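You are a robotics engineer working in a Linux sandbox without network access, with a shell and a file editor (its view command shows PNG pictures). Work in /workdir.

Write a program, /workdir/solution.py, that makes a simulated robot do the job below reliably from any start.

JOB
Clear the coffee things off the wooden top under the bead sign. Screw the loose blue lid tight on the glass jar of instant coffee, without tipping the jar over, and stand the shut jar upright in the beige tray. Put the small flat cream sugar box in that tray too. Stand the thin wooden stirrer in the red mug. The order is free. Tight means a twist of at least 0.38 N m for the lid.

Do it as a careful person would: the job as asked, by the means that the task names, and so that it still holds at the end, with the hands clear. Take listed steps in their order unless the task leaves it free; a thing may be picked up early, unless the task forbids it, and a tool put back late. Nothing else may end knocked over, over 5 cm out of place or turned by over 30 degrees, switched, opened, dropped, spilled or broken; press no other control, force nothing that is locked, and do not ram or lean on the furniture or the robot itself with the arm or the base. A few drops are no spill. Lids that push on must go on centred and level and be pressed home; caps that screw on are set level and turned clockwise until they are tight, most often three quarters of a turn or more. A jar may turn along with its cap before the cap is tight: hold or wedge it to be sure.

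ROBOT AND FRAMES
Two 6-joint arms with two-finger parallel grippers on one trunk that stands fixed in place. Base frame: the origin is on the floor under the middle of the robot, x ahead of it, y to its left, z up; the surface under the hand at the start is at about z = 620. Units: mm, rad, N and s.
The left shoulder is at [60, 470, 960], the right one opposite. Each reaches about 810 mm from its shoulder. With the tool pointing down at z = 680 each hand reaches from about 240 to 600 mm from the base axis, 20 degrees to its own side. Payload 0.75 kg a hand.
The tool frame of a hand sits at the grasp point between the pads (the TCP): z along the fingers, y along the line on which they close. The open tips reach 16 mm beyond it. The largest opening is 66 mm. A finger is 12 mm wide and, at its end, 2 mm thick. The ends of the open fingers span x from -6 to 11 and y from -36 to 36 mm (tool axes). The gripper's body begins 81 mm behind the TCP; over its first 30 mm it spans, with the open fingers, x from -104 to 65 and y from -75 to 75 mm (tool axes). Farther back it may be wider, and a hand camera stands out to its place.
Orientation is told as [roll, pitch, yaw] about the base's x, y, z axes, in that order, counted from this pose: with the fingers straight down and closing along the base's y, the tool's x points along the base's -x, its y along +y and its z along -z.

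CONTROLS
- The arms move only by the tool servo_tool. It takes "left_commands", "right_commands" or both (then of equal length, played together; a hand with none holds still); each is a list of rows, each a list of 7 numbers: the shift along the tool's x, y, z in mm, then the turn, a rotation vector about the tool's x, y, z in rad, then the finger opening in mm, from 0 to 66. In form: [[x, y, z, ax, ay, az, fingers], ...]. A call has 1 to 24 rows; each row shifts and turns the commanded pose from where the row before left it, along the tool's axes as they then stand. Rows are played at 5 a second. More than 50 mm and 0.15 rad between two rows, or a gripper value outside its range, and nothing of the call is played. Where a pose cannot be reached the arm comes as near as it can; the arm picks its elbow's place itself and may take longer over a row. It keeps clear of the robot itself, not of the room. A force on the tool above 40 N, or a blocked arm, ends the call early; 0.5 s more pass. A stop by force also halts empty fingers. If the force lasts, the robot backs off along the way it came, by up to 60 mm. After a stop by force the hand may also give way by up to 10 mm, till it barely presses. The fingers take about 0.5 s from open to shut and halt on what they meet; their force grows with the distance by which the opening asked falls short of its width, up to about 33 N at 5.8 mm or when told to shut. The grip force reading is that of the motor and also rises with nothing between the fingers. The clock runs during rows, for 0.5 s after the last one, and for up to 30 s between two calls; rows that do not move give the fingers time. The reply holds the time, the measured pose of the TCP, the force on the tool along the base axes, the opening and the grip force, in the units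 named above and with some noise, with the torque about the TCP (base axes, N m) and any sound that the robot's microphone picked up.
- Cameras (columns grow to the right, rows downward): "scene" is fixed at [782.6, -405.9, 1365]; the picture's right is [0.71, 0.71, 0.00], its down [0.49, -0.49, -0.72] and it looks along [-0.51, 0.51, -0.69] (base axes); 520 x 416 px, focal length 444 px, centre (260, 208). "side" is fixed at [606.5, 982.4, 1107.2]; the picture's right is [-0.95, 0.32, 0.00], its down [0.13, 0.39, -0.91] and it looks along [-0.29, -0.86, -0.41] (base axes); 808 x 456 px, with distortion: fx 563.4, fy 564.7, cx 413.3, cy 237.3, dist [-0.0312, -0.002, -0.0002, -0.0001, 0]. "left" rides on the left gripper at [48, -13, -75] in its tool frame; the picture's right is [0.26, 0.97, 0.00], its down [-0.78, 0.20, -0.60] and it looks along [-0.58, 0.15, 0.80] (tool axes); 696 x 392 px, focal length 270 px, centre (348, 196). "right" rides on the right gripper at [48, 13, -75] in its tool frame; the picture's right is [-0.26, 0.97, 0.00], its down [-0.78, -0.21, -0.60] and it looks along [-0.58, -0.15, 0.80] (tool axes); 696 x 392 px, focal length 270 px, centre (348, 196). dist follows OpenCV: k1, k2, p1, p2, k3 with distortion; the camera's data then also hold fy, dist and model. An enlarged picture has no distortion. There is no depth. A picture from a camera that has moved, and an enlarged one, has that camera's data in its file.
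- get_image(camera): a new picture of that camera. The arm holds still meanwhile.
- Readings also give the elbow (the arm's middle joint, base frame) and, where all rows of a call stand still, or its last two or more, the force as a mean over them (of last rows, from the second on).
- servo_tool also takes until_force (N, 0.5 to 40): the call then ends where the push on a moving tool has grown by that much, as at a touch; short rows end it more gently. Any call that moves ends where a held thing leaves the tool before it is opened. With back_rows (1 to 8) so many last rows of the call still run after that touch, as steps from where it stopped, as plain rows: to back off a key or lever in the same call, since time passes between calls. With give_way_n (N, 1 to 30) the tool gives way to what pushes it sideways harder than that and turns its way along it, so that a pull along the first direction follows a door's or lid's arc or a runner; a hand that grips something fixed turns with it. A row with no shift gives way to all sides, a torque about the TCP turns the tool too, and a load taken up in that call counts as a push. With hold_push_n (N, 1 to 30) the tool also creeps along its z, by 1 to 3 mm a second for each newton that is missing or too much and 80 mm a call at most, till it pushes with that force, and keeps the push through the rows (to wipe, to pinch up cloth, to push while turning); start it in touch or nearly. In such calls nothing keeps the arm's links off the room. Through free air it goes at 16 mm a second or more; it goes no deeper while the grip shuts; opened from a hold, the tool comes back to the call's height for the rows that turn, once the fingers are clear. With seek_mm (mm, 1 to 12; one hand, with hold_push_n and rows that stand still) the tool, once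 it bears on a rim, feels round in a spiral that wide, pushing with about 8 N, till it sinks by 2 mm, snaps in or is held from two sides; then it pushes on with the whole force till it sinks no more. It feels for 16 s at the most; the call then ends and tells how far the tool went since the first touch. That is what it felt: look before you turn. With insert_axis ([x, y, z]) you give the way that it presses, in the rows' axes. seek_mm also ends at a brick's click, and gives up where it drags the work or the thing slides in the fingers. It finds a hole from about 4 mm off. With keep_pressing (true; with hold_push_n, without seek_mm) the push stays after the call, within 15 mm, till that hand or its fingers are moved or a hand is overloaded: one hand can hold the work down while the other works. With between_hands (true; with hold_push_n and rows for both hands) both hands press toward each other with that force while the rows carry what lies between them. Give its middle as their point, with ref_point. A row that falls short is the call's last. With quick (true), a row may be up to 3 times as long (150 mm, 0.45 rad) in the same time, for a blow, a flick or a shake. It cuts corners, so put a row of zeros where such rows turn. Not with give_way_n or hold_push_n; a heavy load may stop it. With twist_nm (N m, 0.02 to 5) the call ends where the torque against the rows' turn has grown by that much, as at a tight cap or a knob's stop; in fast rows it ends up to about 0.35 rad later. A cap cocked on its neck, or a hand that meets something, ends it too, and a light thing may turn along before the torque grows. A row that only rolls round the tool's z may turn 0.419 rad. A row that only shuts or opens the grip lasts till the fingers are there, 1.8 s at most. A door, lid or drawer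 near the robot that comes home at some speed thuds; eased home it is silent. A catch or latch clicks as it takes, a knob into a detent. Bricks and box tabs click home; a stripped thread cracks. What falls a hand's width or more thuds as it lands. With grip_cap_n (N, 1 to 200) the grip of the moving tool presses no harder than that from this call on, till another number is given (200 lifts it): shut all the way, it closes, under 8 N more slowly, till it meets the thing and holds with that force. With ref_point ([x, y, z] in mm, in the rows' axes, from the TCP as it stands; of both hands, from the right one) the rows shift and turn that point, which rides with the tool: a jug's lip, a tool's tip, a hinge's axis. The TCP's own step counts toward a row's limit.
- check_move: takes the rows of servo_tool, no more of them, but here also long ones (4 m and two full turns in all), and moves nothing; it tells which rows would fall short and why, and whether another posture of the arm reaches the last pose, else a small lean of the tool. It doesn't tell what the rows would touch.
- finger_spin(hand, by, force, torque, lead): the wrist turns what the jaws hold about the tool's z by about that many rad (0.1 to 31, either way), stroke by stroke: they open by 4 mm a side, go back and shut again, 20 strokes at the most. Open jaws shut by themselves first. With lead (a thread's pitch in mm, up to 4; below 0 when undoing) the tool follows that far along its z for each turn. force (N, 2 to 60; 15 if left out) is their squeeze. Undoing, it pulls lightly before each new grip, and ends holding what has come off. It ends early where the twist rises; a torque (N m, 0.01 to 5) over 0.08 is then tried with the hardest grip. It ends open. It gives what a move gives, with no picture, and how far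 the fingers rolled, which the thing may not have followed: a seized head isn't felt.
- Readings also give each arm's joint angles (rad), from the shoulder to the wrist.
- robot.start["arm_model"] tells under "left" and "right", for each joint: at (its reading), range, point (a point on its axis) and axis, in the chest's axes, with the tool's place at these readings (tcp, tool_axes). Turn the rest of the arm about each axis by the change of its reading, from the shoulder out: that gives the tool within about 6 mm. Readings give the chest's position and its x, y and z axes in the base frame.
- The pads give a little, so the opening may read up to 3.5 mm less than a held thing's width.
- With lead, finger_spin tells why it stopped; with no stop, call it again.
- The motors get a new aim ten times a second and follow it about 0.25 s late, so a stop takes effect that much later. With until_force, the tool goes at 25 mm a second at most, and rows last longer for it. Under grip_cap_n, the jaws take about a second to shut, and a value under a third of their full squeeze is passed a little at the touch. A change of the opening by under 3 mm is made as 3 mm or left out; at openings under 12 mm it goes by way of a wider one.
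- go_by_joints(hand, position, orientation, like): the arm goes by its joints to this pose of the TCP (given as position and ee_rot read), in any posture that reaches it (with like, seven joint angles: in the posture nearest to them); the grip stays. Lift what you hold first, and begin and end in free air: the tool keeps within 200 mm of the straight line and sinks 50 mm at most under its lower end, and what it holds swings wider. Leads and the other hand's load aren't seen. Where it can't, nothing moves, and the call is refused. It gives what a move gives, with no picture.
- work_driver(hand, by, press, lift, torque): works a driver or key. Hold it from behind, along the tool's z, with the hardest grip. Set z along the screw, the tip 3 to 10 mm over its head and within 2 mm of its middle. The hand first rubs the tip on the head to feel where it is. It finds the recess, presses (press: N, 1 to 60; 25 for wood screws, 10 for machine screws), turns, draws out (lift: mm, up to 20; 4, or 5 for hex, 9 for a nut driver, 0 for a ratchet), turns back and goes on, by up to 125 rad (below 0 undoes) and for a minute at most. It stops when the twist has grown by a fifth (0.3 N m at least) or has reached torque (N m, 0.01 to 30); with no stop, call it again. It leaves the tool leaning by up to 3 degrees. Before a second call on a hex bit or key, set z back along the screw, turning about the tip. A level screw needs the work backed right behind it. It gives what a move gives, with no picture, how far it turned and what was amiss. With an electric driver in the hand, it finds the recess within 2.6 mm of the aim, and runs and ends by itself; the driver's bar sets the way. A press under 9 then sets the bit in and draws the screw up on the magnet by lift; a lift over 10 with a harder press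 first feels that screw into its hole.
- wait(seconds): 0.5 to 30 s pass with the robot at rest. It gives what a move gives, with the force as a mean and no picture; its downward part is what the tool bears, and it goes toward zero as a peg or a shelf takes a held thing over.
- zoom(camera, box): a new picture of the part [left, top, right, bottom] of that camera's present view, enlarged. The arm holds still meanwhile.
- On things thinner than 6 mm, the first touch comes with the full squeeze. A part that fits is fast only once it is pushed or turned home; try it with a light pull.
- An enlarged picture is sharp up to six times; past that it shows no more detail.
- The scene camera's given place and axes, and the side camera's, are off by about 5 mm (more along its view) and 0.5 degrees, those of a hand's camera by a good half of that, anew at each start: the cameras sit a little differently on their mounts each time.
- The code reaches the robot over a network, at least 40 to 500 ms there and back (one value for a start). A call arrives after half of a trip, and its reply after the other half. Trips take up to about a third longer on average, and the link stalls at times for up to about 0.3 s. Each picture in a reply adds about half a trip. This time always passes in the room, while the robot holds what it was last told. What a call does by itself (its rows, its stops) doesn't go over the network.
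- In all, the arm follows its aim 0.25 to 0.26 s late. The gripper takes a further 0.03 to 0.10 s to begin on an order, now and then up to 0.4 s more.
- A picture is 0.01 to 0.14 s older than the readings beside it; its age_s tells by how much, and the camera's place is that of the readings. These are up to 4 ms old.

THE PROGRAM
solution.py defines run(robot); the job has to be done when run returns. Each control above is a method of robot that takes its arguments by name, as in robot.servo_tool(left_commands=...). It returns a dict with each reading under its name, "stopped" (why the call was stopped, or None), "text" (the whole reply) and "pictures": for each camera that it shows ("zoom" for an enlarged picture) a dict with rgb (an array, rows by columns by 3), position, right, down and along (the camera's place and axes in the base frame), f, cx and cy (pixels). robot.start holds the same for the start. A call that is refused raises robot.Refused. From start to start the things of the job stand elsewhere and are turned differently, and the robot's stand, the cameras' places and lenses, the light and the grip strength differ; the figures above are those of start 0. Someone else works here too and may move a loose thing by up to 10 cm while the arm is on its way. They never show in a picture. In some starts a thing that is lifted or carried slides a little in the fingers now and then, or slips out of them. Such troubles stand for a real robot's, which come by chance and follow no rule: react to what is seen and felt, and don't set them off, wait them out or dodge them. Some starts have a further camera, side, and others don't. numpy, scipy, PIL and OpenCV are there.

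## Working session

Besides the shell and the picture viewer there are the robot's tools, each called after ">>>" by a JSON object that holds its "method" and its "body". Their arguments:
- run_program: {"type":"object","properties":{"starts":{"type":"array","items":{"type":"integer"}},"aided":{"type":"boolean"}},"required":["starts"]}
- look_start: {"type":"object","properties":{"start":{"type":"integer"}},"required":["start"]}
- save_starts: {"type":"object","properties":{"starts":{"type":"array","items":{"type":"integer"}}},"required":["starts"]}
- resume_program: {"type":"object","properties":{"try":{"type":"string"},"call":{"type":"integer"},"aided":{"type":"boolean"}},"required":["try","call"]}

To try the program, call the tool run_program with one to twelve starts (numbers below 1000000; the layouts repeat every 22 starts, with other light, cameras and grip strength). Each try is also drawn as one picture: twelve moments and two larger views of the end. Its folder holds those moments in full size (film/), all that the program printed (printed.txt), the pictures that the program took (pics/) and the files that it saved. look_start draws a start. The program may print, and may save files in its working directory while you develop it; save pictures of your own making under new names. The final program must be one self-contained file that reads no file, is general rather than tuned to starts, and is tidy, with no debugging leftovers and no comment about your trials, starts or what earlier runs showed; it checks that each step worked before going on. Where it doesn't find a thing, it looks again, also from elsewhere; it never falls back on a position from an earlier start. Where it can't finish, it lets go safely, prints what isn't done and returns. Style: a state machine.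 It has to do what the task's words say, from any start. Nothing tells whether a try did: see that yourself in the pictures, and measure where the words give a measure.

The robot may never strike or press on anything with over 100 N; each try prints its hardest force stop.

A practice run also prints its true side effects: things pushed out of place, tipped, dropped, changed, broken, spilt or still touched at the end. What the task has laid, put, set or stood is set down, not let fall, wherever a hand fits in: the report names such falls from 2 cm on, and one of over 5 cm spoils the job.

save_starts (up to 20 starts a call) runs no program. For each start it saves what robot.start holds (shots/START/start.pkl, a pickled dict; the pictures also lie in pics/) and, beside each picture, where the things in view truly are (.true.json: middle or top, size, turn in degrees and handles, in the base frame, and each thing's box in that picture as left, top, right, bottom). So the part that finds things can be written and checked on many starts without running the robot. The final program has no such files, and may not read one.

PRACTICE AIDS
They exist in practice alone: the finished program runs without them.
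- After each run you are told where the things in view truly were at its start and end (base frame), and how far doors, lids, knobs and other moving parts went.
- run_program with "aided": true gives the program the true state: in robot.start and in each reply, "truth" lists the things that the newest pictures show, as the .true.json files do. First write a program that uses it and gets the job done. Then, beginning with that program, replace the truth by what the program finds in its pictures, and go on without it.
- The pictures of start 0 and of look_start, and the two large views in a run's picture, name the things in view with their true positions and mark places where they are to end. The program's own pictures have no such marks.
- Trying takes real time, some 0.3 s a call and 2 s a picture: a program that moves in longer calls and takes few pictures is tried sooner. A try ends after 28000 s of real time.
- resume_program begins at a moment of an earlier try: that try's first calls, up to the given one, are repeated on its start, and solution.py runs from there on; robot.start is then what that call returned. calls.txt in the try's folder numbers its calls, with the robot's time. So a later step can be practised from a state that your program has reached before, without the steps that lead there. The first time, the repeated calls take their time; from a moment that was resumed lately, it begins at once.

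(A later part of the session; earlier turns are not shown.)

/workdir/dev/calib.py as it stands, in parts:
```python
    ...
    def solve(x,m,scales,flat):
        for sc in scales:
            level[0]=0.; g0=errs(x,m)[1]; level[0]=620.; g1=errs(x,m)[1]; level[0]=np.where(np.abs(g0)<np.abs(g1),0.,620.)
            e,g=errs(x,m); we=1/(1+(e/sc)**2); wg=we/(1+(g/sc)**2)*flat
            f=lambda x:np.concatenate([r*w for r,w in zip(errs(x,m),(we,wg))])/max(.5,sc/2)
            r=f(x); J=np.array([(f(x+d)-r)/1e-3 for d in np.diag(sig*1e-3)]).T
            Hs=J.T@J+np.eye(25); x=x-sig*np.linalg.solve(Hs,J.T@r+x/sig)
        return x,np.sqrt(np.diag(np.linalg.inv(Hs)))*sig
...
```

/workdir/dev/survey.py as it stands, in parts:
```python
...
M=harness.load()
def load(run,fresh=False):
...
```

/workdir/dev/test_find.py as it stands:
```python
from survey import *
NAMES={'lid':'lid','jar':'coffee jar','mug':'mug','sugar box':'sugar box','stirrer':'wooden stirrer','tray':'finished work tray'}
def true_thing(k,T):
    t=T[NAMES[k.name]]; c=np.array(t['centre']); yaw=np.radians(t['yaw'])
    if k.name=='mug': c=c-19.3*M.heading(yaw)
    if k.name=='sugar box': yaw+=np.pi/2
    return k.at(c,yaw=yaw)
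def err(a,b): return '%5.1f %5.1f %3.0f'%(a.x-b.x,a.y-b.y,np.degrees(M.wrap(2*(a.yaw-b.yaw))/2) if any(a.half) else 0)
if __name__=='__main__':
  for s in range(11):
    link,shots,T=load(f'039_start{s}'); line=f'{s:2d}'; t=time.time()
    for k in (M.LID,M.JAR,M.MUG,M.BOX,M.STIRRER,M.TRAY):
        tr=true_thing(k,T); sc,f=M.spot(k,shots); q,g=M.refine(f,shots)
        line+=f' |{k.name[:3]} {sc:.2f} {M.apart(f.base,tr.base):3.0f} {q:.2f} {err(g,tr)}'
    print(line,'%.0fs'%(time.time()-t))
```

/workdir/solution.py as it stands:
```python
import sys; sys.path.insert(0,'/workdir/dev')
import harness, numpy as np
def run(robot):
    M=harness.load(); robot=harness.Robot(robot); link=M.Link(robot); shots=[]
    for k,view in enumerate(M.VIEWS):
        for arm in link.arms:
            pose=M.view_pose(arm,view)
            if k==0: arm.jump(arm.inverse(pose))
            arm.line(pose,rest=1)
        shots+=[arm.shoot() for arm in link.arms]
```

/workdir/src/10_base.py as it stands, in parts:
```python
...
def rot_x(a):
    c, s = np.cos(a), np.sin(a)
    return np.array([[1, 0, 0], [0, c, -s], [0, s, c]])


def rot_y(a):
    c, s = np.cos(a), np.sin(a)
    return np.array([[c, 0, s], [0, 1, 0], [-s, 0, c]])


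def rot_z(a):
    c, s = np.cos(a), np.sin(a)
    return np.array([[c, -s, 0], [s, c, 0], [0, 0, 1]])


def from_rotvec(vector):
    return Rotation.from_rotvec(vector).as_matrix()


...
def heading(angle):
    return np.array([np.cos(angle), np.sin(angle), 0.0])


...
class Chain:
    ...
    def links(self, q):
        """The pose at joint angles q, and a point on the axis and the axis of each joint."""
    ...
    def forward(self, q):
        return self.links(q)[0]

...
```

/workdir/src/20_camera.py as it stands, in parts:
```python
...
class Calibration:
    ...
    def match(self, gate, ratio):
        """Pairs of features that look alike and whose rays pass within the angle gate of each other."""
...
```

```bash
cd /workdir/dev; cat > t_prior3.py <<'E'
from test_find import *
import sys
G=9.81e-3
def fk(ch,q,w):
    # w: base shift 3, base tilt 2, sag 2, link lengths 3, axis tilts 4
    R0=M.from_rotvec([w[3],w[4],0]); sh=ch.shoulder+w[:3]
    pts=ch.links(q)[1]; tcp=ch.forward(q)[0]
    out=lambda p,o: (p-o)@M.heading(ch.sign*q[0])
    t2=(out(pts[2],pts[1])*1.2+out(pts[3],pts[1])*1.5+out(tcp,pts[1])*.5)/1000-1.0
    t3=(out(pts[3],pts[2])*1.5+out(tcp,pts[2])*.5)/1000-.55
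    q=q+np.array([0,w[5]*t2,w[6]*t3,0,0,0])
    waist=R0@M.rot_z(ch.sign*q[0]); upper=waist@M.rot_x(w[10])@M.rot_y(q[1]); fore=upper@M.rot_x(w[11])@M.rot_y(q[2]-np.pi/2)
    bent=fore@M.rot_z(w[12])@M.rot_x(ch.sign*q[3]); hand=bent@M.rot_y(q[4])@M.rot_z(w[13])@M.rot_x(ch.sign*q[5])
    wrist=sh+upper@[60,0,300+w[7]]+fore[:,0]*(300+w[8])
    return wrist+hand[:,0]*(ch.HAND+w[9]),hand@ch.FLANGE
N=14
class C2(M.Calibration):
    def cameras(self,u):
        parts=dict(zip(self.arms,u[:2*(12+N)].reshape(2,-1))); free=u[2*(12+N):].reshape(-1,6)
        P=[];A=[]
        for shot,f in zip(self.shots,free):
            w=parts[shot.eye.arm]; arm=shot.eye.arm
            p,a=fk(arm,shot.joints+w[:6],w[12:])
            P.append(p+a@(shot.eye.place+w[6:9])+f[:3]);A.append(M.from_rotvec(f[3:])@a@M.from_rotvec(w[9:12])@shot.eye.axes)
        return np.array(P),np.array(A)
    def improve(self, scale, with_levels):
        on_floor, on_top = (np.abs(self.misses(self.unknowns, z)[1]) for z in (0.0, M.TABLE))
        level = np.where(on_floor < on_top, 0.0, M.TABLE)
        misses = self.misses(self.unknowns, level); k=self.SPREAD>0
        weights = np.cumprod(1 / (1 + (misses / scale) ** 2), axis=0) * [[1], [with_levels]] / max(0.5, scale / 2)
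        slopes = np.array([((self.misses(self.unknowns + nudge, level) - misses) * weights).ravel() / 1e-3 for nudge in np.diag(self.SPREAD * 1e-3)[k]])
        pull = slopes @ (misses * weights).ravel() + self.unknowns[k] / self.SPREAD[k]
        self.unknowns[k] -= self.SPREAD[k] * np.linalg.solve(slopes @ slopes.T + np.eye(k.sum()), pull)
if __name__=='__main__':
  for s in (3,5,6,7,9):
    link,shots,T=load(f'039_start{s}')
    C=C2(link.arms,shots); u0=pickle.load(open(f'/workdir/runs/039_start{s}/cal.pkl','rb'))
    u0=np.r_[np.c_[u0.reshape(2,12),np.zeros((2,N))].ravel(),np.zeros(96)]
    C.unknowns=u0.copy(); C.match(0.012,0.8)
    for name,(b,r,g,l,t,f) in dict(none=(0,0,0,0,0,0),base=(5,.01,0,0,0,0),sag=(5,0,.02,0,0,0),links=(5,0,0,3,0,0),axes=(5,0,0,0,.01,0),all=(5,.01,.02,3,.01,0),free=(0,0,0,0,0,1)).items():
        C.SPREAD=np.r_[np.tile([0.025,.008,.008,.04,.04,.04,3,3,3,.005,.005,.005,b,b,b,r,r,g,g,l,l,l,t,t,t,t],2),np.tile([3*f]*3+[.01*f]*3,16)]; C.unknowns=u0.copy()
        for sc in (1.5,1,.7,.5,.5,.5): sh=C.improve(sc,True)
        m=C.misses(C.unknowns,M.TABLE); cost=np.log1p((m[0]/.5)**2).sum(); c2=np.log1p((np.minimum(abs(m[1]),2)/.5)**2).sum()
        u=C.unknowns[:2*(12+N)].reshape(2,-1)
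        print(s,f'{name:6s}{cost:.0f} {c2:.0f}',' | '.join(f'{(w[:3]*1e3).round(0)} {w[12:15].round(1)} {(w[15:19]*1e3).round(0)} {w[19:22].round(1)} {(w[22:]*1e3).round(0)}' for w in u) if name=='all' else '')
E
python t_prior3.py
```

```text
3 none  2049 13552 
3 base  1894 13406 
3 sag   1962 13454 
3 links 1908 13359 
3 axes  1840 13436 
3 all   1743 13388 [30.  5.  7.] [-2.1  0.1  1.2] [ 5. -9. -0. -5.] [-0.9 -0.2  0.5] [-0. -0. -0.  1.] | [-19.  -7.   2.] [ 2.1 -0.1 -3.9] [ 2. -1.  1. -3.] [-0.6 -0.1  0.5] [-2. -1.  3.  3.]
3 free  1708 13345 
5 none  2992 12754 
5 base  2718 12718 
5 sag   2952 12645 
5 links 2944 12672 
5 axes  2760 12635 
5 all   2648 12663 [20. -2. -4.] [-0.3 -2.  -0.3] [ 3. 12. -1. -4.] [-3.5 -3.  -1.1] [-0.  0. -1. -0.] | [12.  0.  9.] [0.3 2.  1.6] [-6.  6. -1.  3.] [-1.4  0.4 -0.8] [-4.  3. -2.  1.]
5 free  2602 12595 
6 none  2642 12314 
6 base  2354 12261 
6 sag   2556 12336 
6 links 2566 12319 
6 axes  2474 12321 
6 all   2311 12246 [-3.  4.  4.] [ 0.8 -0.6  0.4] [ 2. -5. -0.  1.] [-0.4 -0.8 -1.7] [ 0.  1. -1. -1.] | [14. -3.  1.] [-0.8  0.6  0.8] [-3.  5. -1.  9.] [-1.3  0.4 -2. ] [-1.  1. -1.  1.]
6 free  2265 12218 
7 none  2263 14873 
7 base  2125 14814 
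7 sag   2231 14833 
7 links 2236 14839 
7 axes  2197 14829 
7 all   2069 14796 [ 5. -2.  7.] [-1.   1.2 -0.3] [ 1. -3.  0. -5.] [ 0.3 -0.2  0.5] [-2. -0.  1.  0.] | [-19.   4.   5.] [ 1.  -1.2 -0.2] [  4. -10.  -0.  -6.] [-0.4  0.   0.7] [-0. -0.  1.  1.]
7 free  2011 14777 
9 none  1867 13004 
9 base  1778 12736 
9 sag   1771 12773 
9 links 1807 12759 
9 axes  1753 12739 
9 all   1688 12731 [-10.  -4.  -1.] [ 0.1  2.1 -1.5] [-3.  1.  2. -3.] [ 0.3  0.2 -1.6] [-1. -0. -1.  1.] | [-9.  4. -3.] [-0.1 -2.1 -0.7] [-0. -4. -1.  6.] [-1.5 -0.6 -0.3] [-1. -0.  1.  1.]
9 free  1622 12723 
```

```bash
cd /workdir; cat runs/021_start0/solution.py; echo ------; cat runs/038_start0/solution.py; cat runs/038_start0/printed.txt | cut -c1-220 | tail -30
```

```text
import sys; sys.path.insert(0,'/workdir/dev')
from arm import *
def run(robot):
    h=Hand(robot,'left',OFF[0,'left']); h.g=0.
    jar=np.array([256,176,783.]); U=upright(h.h,jar); R=upright(h.h,jar,roll=2.3)
    h.sync(h.pose()[0]+[0,0,30],h.pose()[1])
    mouth=np.array([0.1,-.9,22.5])
    def at(c,tilt,e,low):
        Rt=U@Rx(tilt)@U.T@R; return c+U@[0,e,low-30*np.sin(tilt)]-Rt@mouth,Rt
    h.go(*at(jar,0,0,-40))
    for err in ([0,0],[2,0],[-2,0],[0,2],[0,-2],[3,2],[-3,-2],[3,-2],[-3,2]):
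        c=jar+U@[*err,0]; print('err',err)
        h.settle(*at(c,.25,7,-3),tol=(1,1,1.5),n=4)
        h.follow([at(c,.25,7,z) for z in (0,3,5)],learn=False)
        h.follow([at(c,.25,7-11*t,5) for t in np.linspace(0,1,6)]+[at(c,.25*(1-t),-4,5+2*t) for t in np.linspace(0,1,8)],learn=False); brief(h,' lv')
        h.follow([at(c,0,e,z) for e,z in ((-2,8),(0,10),(0,12))],learn=False); brief(h,' dn'); lidtruth(robot,h)
        h.go(*at(jar,0,0,-12),step=8)
------
import sys; sys.path.insert(0,'/workdir/dev')
from arm import *
Hand.src='035_start0'
def run(robot):
    h=Hand(robot,'left',OFF[0,'left']); g=Hand(robot,'right',OFF[0,'right'])
    c=np.array([358,108,0.]); R=upright(h.h,c,roll=2.7); a=1.35
    h.load=-5; h.go(h.pose()[0]+[0,0,12],h.pose()[1],step=4); h.go(c+[0,0,795],R@Rz(a),step=15); h.load=0; h.go(c+[0,0,783.5],R@Rz(a),step=3,learn=False)
    u=h.u.copy(); u[5]=0
    def cmd(a,l,z): q=ik(h.h,c+[0,0,z],R@Rz(a)); h.load=l; return fk(h.h,q-h.off+u+h.press(q))
    h.play([cmd(a,l,783) for l in (6,12)],hold=1)
    t=lidtruth(robot,h)
    jar=np.array(t['coffee jar']['centre'])*[1,1,0]; Rg=upright('right',jar,lean=1.35); ax=Rg[:,2]*[1,1,0]; ax/=np.linalg.norm(ax)
    def at(s,z): return jar+[0,0,z]-ax*s-Rg[:,2]*16,Rg
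    def tip(): p,R=g.pose(); x=p+16*R[:,2]-jar; return 's %.1f lat %.1f z %.1f q2 %.3f'%(-x@ax,np.cross(ax,x)[2],x[2],g.q()[1])
    g.sync(jar+[0,0,900]-ax*200,upright('right',jar,lean=.3))
    g.go(*at(90,830)); g.go(*at(50,756))
    g.settle(*at(30,756),tol=(1,1,2)); brief(g,tip())
    g.go(*at(2,755),step=5,learn=False); brief(g,tip()); lidtruth(robot,h)
    g.go(*at(2,749),step=2,learn=False); brief(g,tip()); ug=g.u.copy()
    def gcmd(l,f):
        q=ik(g.h,*at(2,749),g.q()); p,_,P,A=fk(g.h,q,True)
        return fk(g.h,q-g.off+ug+np.cross(A,p+16*Rg[:,2]-P)@((np.array([0,0,-l])+f*ax)/1e3)/g.K)
    for tw,l,f in ((.4,12,3),(.5,12,3),(.5,18,5),(.6,18,5),(.7,18,5)):
        z=h.pose()[0][2]; a=2.7-h.q()[5]
        h.play([cmd(a,l_,z) for l_ in (0,10,20)],hold=1)
        g.play([gcmd(l*k,f*k) for k in (0,.3,.6,1)],hold=2); brief(g,tip())
        h.play([cmd(a+da,20,z) for da in np.arange(1,17)*.012],twist_nm=tw)
        print(tw,h.pose()[0].round(1),'da %.3f'%(2.7-h.q()[5]-a),'e6 %.3f'%(h.q()-h.off-ik(h.h,*h.cmd))[5],h.r['left_force'],h.r['left_ft_torque'],h.r['right_force'],(h.r['stopped'] or '')[:20],end=''); t=lidtruth(robot,h)
        g.r=h.r
        if h.r['stopped']: g.cmd=pose(g.r,g.h)
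    peek(robot,c+[0,-20,760.],w=60)
      ('lid', [357.0, 109.0, 774.0], -2.0, 0) ('jar', [357.0, 109.0, 701.0], -134.0, 0)
s 30.4 lat -1.1 z 755.2 q2 0.988 [336.9  67.6 758.8] [0.449 0.866] q6 -0.00 F [5.5, 11.0, -11.6] T [-0.41, 0.17, -0.03] 66.1 
s 3.4 lat 1.9 z 753.7 q2 1.033 [346.7  92.9 757.3] [0.44 0.87] q6 0.00 F [-12.8, -26.8, 15.6] T [0.31, -0.1, 0.25] 66.1 
      ('lid', [358.0, 110.0, 774.0], -2.0, 0) ('jar', [357.0, 110.0, 702.0], -134.0, 0)
s 0.2 lat 0.6 z 754.4 q2 1.044 [349.3  95.2 757.7] [0.444 0.872] q6 0.01 F [-15.0, -29.4, 20.3] T [-0.32, 0.42, 0.34] 66.1 
s -0.8 lat 0.6 z 754.2 q2 1.038 [349.8  96.1 757.8] [0.441 0.87 ] q6 0.01 F [-9.9, -18.9, 25.3] T [0.82, -0.09, 0.37] 66.1 
0.4 [358.5 113.  782.9] da 0.158 e6 0.034 [-6.4, 8.7, 25.7] [-0.39, -0.45, 0.52] [-9.7, -14.4, 24.1]       ('lid', [360.0, 113.0, 774.0], -10.0, 1) ('jar', [359.0, 112.0, 702.0], -136.0, 1)
s -1.1 lat 1.5 z 753.9 q2 1.042 [349.1  96.7 757.4] [0.444 0.87 ] q6 0.02 F [0.0, -0.5, 1.0] T [-0.35, 0.26, 0.0] 66.1 stopped in row 6 (right hand): the force on the tool passed its limit at 40 N (the readings are from 
0.5 [358.4 114.1 783.5] da 0.180 e6 0.012 [-0.1, 1.9, 3.7] [0.25, 0.05, 0.18] [-1.1, 1.0, -1.2]       ('lid', [360.0, 114.0, 774.0], -20.0, 1) ('jar', [359.0, 113.0, 702.0], -146.0, 1)
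s -1.9 lat 1.0 z 753.4 q2 1.031 [349.9  97.4 757.3] [0.44  0.865] q6 0.00 F [-8.1, -11.6, 23.1] T [0.78, -0.27, -0.12] 66.1  stops so far: 1, the hardest at 40 N
0.5 [359.4 113.3 783.2] da 0.088 e6 0.000 [4.9, -4.4, 2.6] [-0.03, 0.12, 0.0] [-0.4, 0.5, -0.6] stopped in row 12 (l      ('lid', [361.0, 113.0, 774.0], -24.0, 1) ('jar', [359.0, 112.0, 702.0], -148.0, 2)
s -1.7 lat 1.4 z 752.6 q2 1.035 [349.5  97.3 756.5] [0.44  0.865] q6 0.00 F [-9.7, -17.0, 23.9] T [0.71, -0.29, -0.04] 66.1  stops so far: 1, the hardest at 40 N
0.6 [358.1 113.1 782.5] da 0.139 e6 0.053 [3.0, -0.7, 19.5] [0.18, 0.06, 0.78] [-9.1, -13.5, 23.3]       ('lid', [359.0, 113.0, 774.0], -32.0, 1) ('jar', [358.0, 112.0, 702.0], -149.0, 1)
s -2.1 lat 1.8 z 752.4 q2 1.035 [349.3  97.8 756.3] [0.442 0.864] q6 0.00 F [-10.8, -16.2, 24.8] T [0.63, -0.37, -0.16] 66.1  stops so far: 1, the hardest at 40 N
0.7 [358.2 114.  782.6] da 0.077 e6 0.000 [4.1, -4.0, 2.8] [-0.18, 0.28, 0.02] [-0.4, -0.9, 0.3] stopped in row 13 (l      ('lid', [360.0, 113.0, 774.0], -36.0, 1) ('jar', [359.0, 113.0, 702.0], -149.0, 1)
```

```bash
cd /workdir/dev; cat layouts.py; cat truth.py; cat mont.py; cat last.sh; cat arm.py | head -120
```

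```text
import sys; sys.path.insert(0,'/workdir/dev')
import numpy as np, cv2
from truth import load
from lib import *
k=0.36
tiles=[]
for s in range(22):
    d,T=load(s)
    im=np.full((int(640*k),int(1150*k),3),255,np.uint8)
    P=lambda x,y:(int((620-y)*k),int((790-x)*k))
    for h,c in (('left',(255,150,150)),('right',(150,150,255))):
        sh=shoulder(h); cv2.circle(im,P(*sh[:2]),int(555*k),c,1)
    cv2.line(im,P(178,600),P(178,-600),(0,0,0),1)
    def rect(t,col):
        c=np.array(t['centre'][:2]); a=np.radians(t['yaw']); R=np.array([[np.cos(a),-np.sin(a)],[np.sin(a),np.cos(a)]])
        w=np.array(t['size'][:2])/2
        pts=[P(*(c+R@(w*sg))) for sg in ([1,1],[1,-1],[-1,-1],[-1,1])]
        cv2.polylines(im,[np.array(pts)],True,col,1)
    for n,t in T.items():
        if n=='coffee jar': cv2.circle(im,P(*t['centre'][:2]),int(40*k),(30,30,30),-1)
        elif n=='lid': cv2.circle(im,P(*t['centre'][:2]),int(32*k),(255,0,0),-1)
        elif n=='mug': rect(t,(0,0,255))
        elif n=='wooden stirrer': rect(t,(0,120,160))
        elif n=='sugar box': rect(t,(0,160,0))
        elif n=='finished work tray': rect(t,(100,100,100))
    cv2.putText(im,str(s),(5,15),0,.5,(0,0,0))
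    tiles.append(im)
    if s==0: print(T)
tiles+=[tiles[0]*0]*2
cv2.imwrite('dev/t.png',np.vstack([np.hstack(tiles[i:i+4]) for i in range(0,24,4)]))
import json,glob,pickle,numpy as np
def load(s):
    d=pickle.load(open(f'/workdir/shots/{s}/start.pkl','rb'))
    T={}
    for f in glob.glob(f'/workdir/shots/{s}/pics/*.true.json'):
        for t in json.load(open(f))['things']:
            n=t['name']+('_top' if 'top' in t else '')
            T[n]=t
    return d,T
import sys,glob
from PIL import Image, ImageDraw
# usage: mont.py out cols width files...
out,cols,w=sys.argv[1],int(sys.argv[2]),int(sys.argv[3]); fs=sys.argv[4:]
if not fs: Image.new('RGB',(8,8)).save(out); print('no pictures'); sys.exit()
ims=[Image.open(f).convert('RGB') for f in fs]; ims=[i.resize((w,int(i.height*w/i.width)),Image.LANCZOS) for i in ims]
rows=[ims[i:i+cols] for i in range(0,len(ims),cols)]
M=Image.new('RGB',(w*cols,sum(max(i.height for i in r) for r in rows))); y=0; k=0
for r in rows:
    for j,i in enumerate(r):
        ImageDraw.Draw(i).text((3,3),'/'.join(fs[k].split('/')[-3::2]),fill=(255,255,0)); M.paste(i,(j*w,y)); k+=1
    y+=max(i.height for i in r)
M.save(out)
#!/bin/bash
# last.sh cols width : montage of the newest run's own pictures
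cd /workdir; R=$(ls -dt runs/* | head -1); python3 dev/mont.py dev/t.png $1 $2 $(ls $R/pics/*.png | grep -v /000_ | tail -n ${3:-99})
from lib import *
np.set_printoptions(precision=3,suppress=True,linewidth=200)
def upright(h,p,roll=0.,lean=0.):
    d=np.asarray(p,float)-shoulder(h); return Rz(np.arctan2(d[1],d[0]))@Ry(-lean)@Rz(roll)@DOWN
def tf(R): return np.degrees(np.arccos(-R[2,2])).round(2)
class Hand:
    def __init__(s,robot,h,off):
        s.robot=robot; s.h=h; s.off=np.array(off,float); s.r=robot.start; s.g=66.
        s.cmd=pose(s.r,h); s.u=np.zeros(6); s.bias=np.zeros((2,6)); s.log=[]
        import os
        src=os.environ.get('X') or getattr(Hand,'src',None)
        if src and s.r['time_s']>0 and os.path.exists(f'/workdir/runs/{src}/{h}.pkl'):
            s.log=[l for l in pickle.load(open(f'/workdir/runs/{src}/{h}.pkl','rb')) if l[0]<=s.r['time_s']+.01]
            if s.log: _,s.cmd,s.u,s.bias,s.g,_=s.log[-1]; s.save()
    def save(s):
        s.log.append((s.r['time_s'],s.cmd,s.u.copy(),s.bias.copy(),s.g,{k:v for k,v in s.r.items() if k not in('pictures','truth')})); pickle.dump(s.log,open(s.h+'.pkl','wb'))
    def q(s): return ik(s.h,*pose(s.r,s.h),joints(s.r,s.h))+s.off
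    def pose(s): return fk(s.h,s.q())
    def show(s,tag=''):
        p,R=s.pose(); h=s.h; r=s.r
        print(tag,h,'t',r['time_s'],p.round(1),'z',R[:,2].round(3),'q6 %.2f'%s.q()[5],'F',r[h+'_force'],'T',r[h+'_ft_torque'],'w',r[h+'_grip_width'],r[h+'_grip_force'],r['stopped'] or '',[l for l in r['text'].split('\n') if not l.startswith(('time','left','right','chest'))])
    def band(s,q):
        p,R,P,A=fk(s.h,q,True); reach=np.hypot(*(P[3]-P[0])[:2])
        return np.array([[-.0025,.002+(reach-330)*2e-5,-.003,-.002,-.004,-.003],[.0025,.033+(reach-330)*5e-5,.011,.002,.005,.003]])+s.bias
    def sync(s,p,R):
        q=ik(s.h,p,R)-s.off; pc,Rc=fk(s.h,q)
        s.r=s.robot.go_by_joints(hand=s.h,position=pc.tolist(),orientation=Rot.from_matrix(Rc@DOWN).as_euler('xyz').tolist(),like=np.insert(q,2,0).tolist())
        s.cmd=(pc,Rc); s.u=q-(s.q()-s.off); s.save()
    def play(s,poses,hold=0,**kw):
        rows=[]
        for p,R in poses:
            d=p-s.cmd[0]; v=logm(s.cmd[1].T@R); n=max(1,int(np.ceil(max(np.linalg.norm(d)/49,np.linalg.norm(v)/.148))))
            for i in range(n): rows.append([*map(float,(s.cmd[1]@expm(v*i/n)).T@d/n),*map(float,v/n),s.g])
            s.cmd=(p,R)
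        rows+=[[0,0,0,0,0,0,s.g]]*hold
        for i in range(0,len(rows),24):
            s.r=s.robot.servo_tool(**{s.h+'_commands':rows[i:i+24]},**kw)
            if s.r['stopped']:
                s.cmd=pose(s.r,s.h); s.u[:]=0; break
        s.save(); return s.r
    def aim(s): return fk(s.h,ik(s.h,*s.cmd,joints(s.r,s.h))-s.u+s.off-s.press(s.q()))
    def line(s,p,R,step=35,turn=0.11,start=None):
        p0,R0=start or s.aim(); v=logm(R0.T@R); d=np.asarray(p,float)-p0
        n=max(1,int(np.ceil(max(np.linalg.norm(d)/step,np.linalg.norm(v)/turn))))
        return [(p0+d*i/n,R0@expm(v*i/n)) for i in range(1,n+1)]
    def follow(s,path,hold=0,tol=0.0007,learn=True,**kw):
        q=s.q(); out=[]; s.dir=np.zeros(6)
        for p,R in path:
            qn=ik(s.h,p,R,q); b=s.band(qn); e=qn-q
            s.u=np.where(e>tol,-b[0],np.where(e<-tol,-b[1],s.u)); s.dir=np.where(np.abs(e)>tol,np.sign(e),s.dir); q=np.where(np.abs(e)>tol,qn,q)
            out.append(fk(s.h,qn-s.off+s.u+s.press(qn)))
        s.target=qn
        s.play(out,hold,**kw)
        if learn and not s.r['stopped']:
            e=s.q()-s.target
            for k,sg in enumerate([1,-1]): s.bias[k]=np.clip(s.bias[k]+np.where(s.dir==sg,np.clip(e,-.006,.006)*.5,0),-.008,.008)
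        return s.r
    load=0.
    K=np.array([43,265,227,10.4,37,10.4])
    def press(s,q):
        p,R,P,A=fk(s.h,q,True); return np.cross(A,p-P)@[0,0,-s.load/1e3]/s.K
    def go(s,p,R,step=35,turn=0.11,**kw): return s.follow(s.line(p,R,step,turn),**kw)
    def settle(s,p,R,tol=(1,1,1),n=6,verbose=False):
        for i in range(n):
            s.go(p,R,hold=1)
            pm,Rm=s.pose(); er=R.T@(pm-p)
            if verbose: print('   settle',er.round(2),((s.q()-s.target)*1000).round(1))
            if (np.abs(er)<tol).all(): break
    def grip(s,g,n=1,**kw):
        s.g=float(g); return s.play([],n,**kw)
def proj(p,X):
    d=np.array(X)-p['position']
    return p['cx']+p['f']*d@p['right']/(d@p['along']), p['cy']+p['f']*d@p['down']/(d@p['along'])
def peek(robot,X,w=60,cams=('scene','side')):
    for cam in cams:
        p=robot.start['pictures'].get(cam) or robot.get_image(camera=cam)['pictures'][cam]; u,v=proj(p,X); k=w*p['f']/np.linalg.norm(X-p['position'])
        H,W=p['rgb'].shape[:2]
        r=robot.zoom(camera=cam,box=[int(max(0,u-k)),int(max(0,v-k)),int(min(W,u+k)),int(min(H,v+k))])
    return r
def things(r): return {t['name']:t for t in r.get('truth',[]) if 'centre' in t}
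OFF={(0,'right'):[0,0,0,.036,-.006,-.023],(0,'left'):[0,.003,.001,.022,.013,-.052],(1,'right'):[0,-.002,.001,.025,-.009,.028],(1,'left'):[0,-.002,.004,.051,.047,.044]}
OFF={(0,'left'):np.array([-13.1,-2.7,2.4,21,13.4,-50.5])/1e3,(0,'right'):np.array([-6.1,-1.5,-1,35,-4.3,-22.4])/1e3,(1,'left'):np.array([-27,-5.2,4.2,49.8,47.8,47.1])/1e3,(1,'right'):np.array([3.6,-4.5,3,24.4,-9,27.3])/1e3}

def lidtruth(robot,h):
    r=robot.get_image(camera=h.h); t=things(r)
    print('     ',*[(n[-3:],t[n]['centre'],t[n]['yaw'],t[n]['tilt']) for n in ('lid','coffee jar') if n in t])
    return t
def brief(h,tag=''):
    p,R=h.pose(); r=h.r; n=h.h
    print(tag,p.round(1),R[:2,2].round(3),'q6 %.2f'%h.q()[5],'F',r[n+'_force'],'T',r[n+'_ft_torque'],r[n+'_grip_width'],r['stopped'] or '',*[l for l in r['text'].split('\n') if not l.startswith(('time','left','right','chest'))])
def turn(h,c,R,a0,a1,load,z,step=.12,hold=2,**kw):
    out=[]
    for a in np.linspace(a0,a1,int(abs(a1-a0)/step)+2)[1:]:
        q=ik(h.h,c+[0,0,z],R@Rz(a)); h.load=load; u=h.u.copy(); u[5]=0
        out.append(fk(h.h,q-h.off+u+h.press(q)))
    h.play(out,hold=hold,**kw); brief(h,'%.1f %d'%(a1,load))
```

```bash
cd /workdir; python dev/layouts.py
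```

```text
{'coffee jar': {'name': 'coffee jar', 'centre': [256.0, 176.0, 701.0], 'size': [80.0, 80.0, 163.0], 'yaw': 21.0, 'tilt': 0, 'foot_top_z': [620.0, 783.0]}, 'wooden stirrer': {'name': 'wooden stirrer', 'centre': [470.0, -134.0, 622.0], 'size': [130.0, 10.0, 4.0], 'yaw': -174.0, 'tilt': 0, 'foot_top_z': [620.0, 624.0], 'box': [0, 77, 10, 95]}, 'staff mug0_top': {'name': 'staff mug0', 'top': [362.0, -33.0, 626.0], 'size': [51.0, 51.0], 'yaw': -2.0}, 'finished work tray_top': {'name': 'finished work tray', 'top': [361.0, 405.0, 622.0], 'size': [244.0, 184.0], 'yaw': -40.0}, 'sugar box': {'name': 'sugar box', 'centre': [619.0, 189.0, 626.0], 'size': [40.0, 60.0, 12.0], 'yaw': -34.0, 'tilt': 0, 'foot_top_z': [620.0, 632.0]}, 'mug': {'name': 'mug', 'centre': [381.0, -34.0, 668.0], 'size': [117.0, 78.0, 95.0], 'yaw': -2.0, 'tilt': 0, 'foot_top_z': [620.0, 715.0], 'handles': [[432.0, -35.0, 674.0]], 'box': [0, 0, 56, 45]}, 'lid': {'name': 'lid', 'centre': [310.0, 60.0, 633.0], 'size': [66.0, 65.0, 26.0], 'yaw': -90.0, 'tilt': 0, 'foot_top_z': [620.0, 646.0]}, 'finished work tray': {'name': 'finished work tray', 'centre': [361.0, 405.0, 640.0], 'size': [260.0, 200.0, 40.0], 'yaw': -40.0, 'tilt': 0, 'foot_top_z': [620.0, 660.0], 'box': [242, 0, 485, 165]}}
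```

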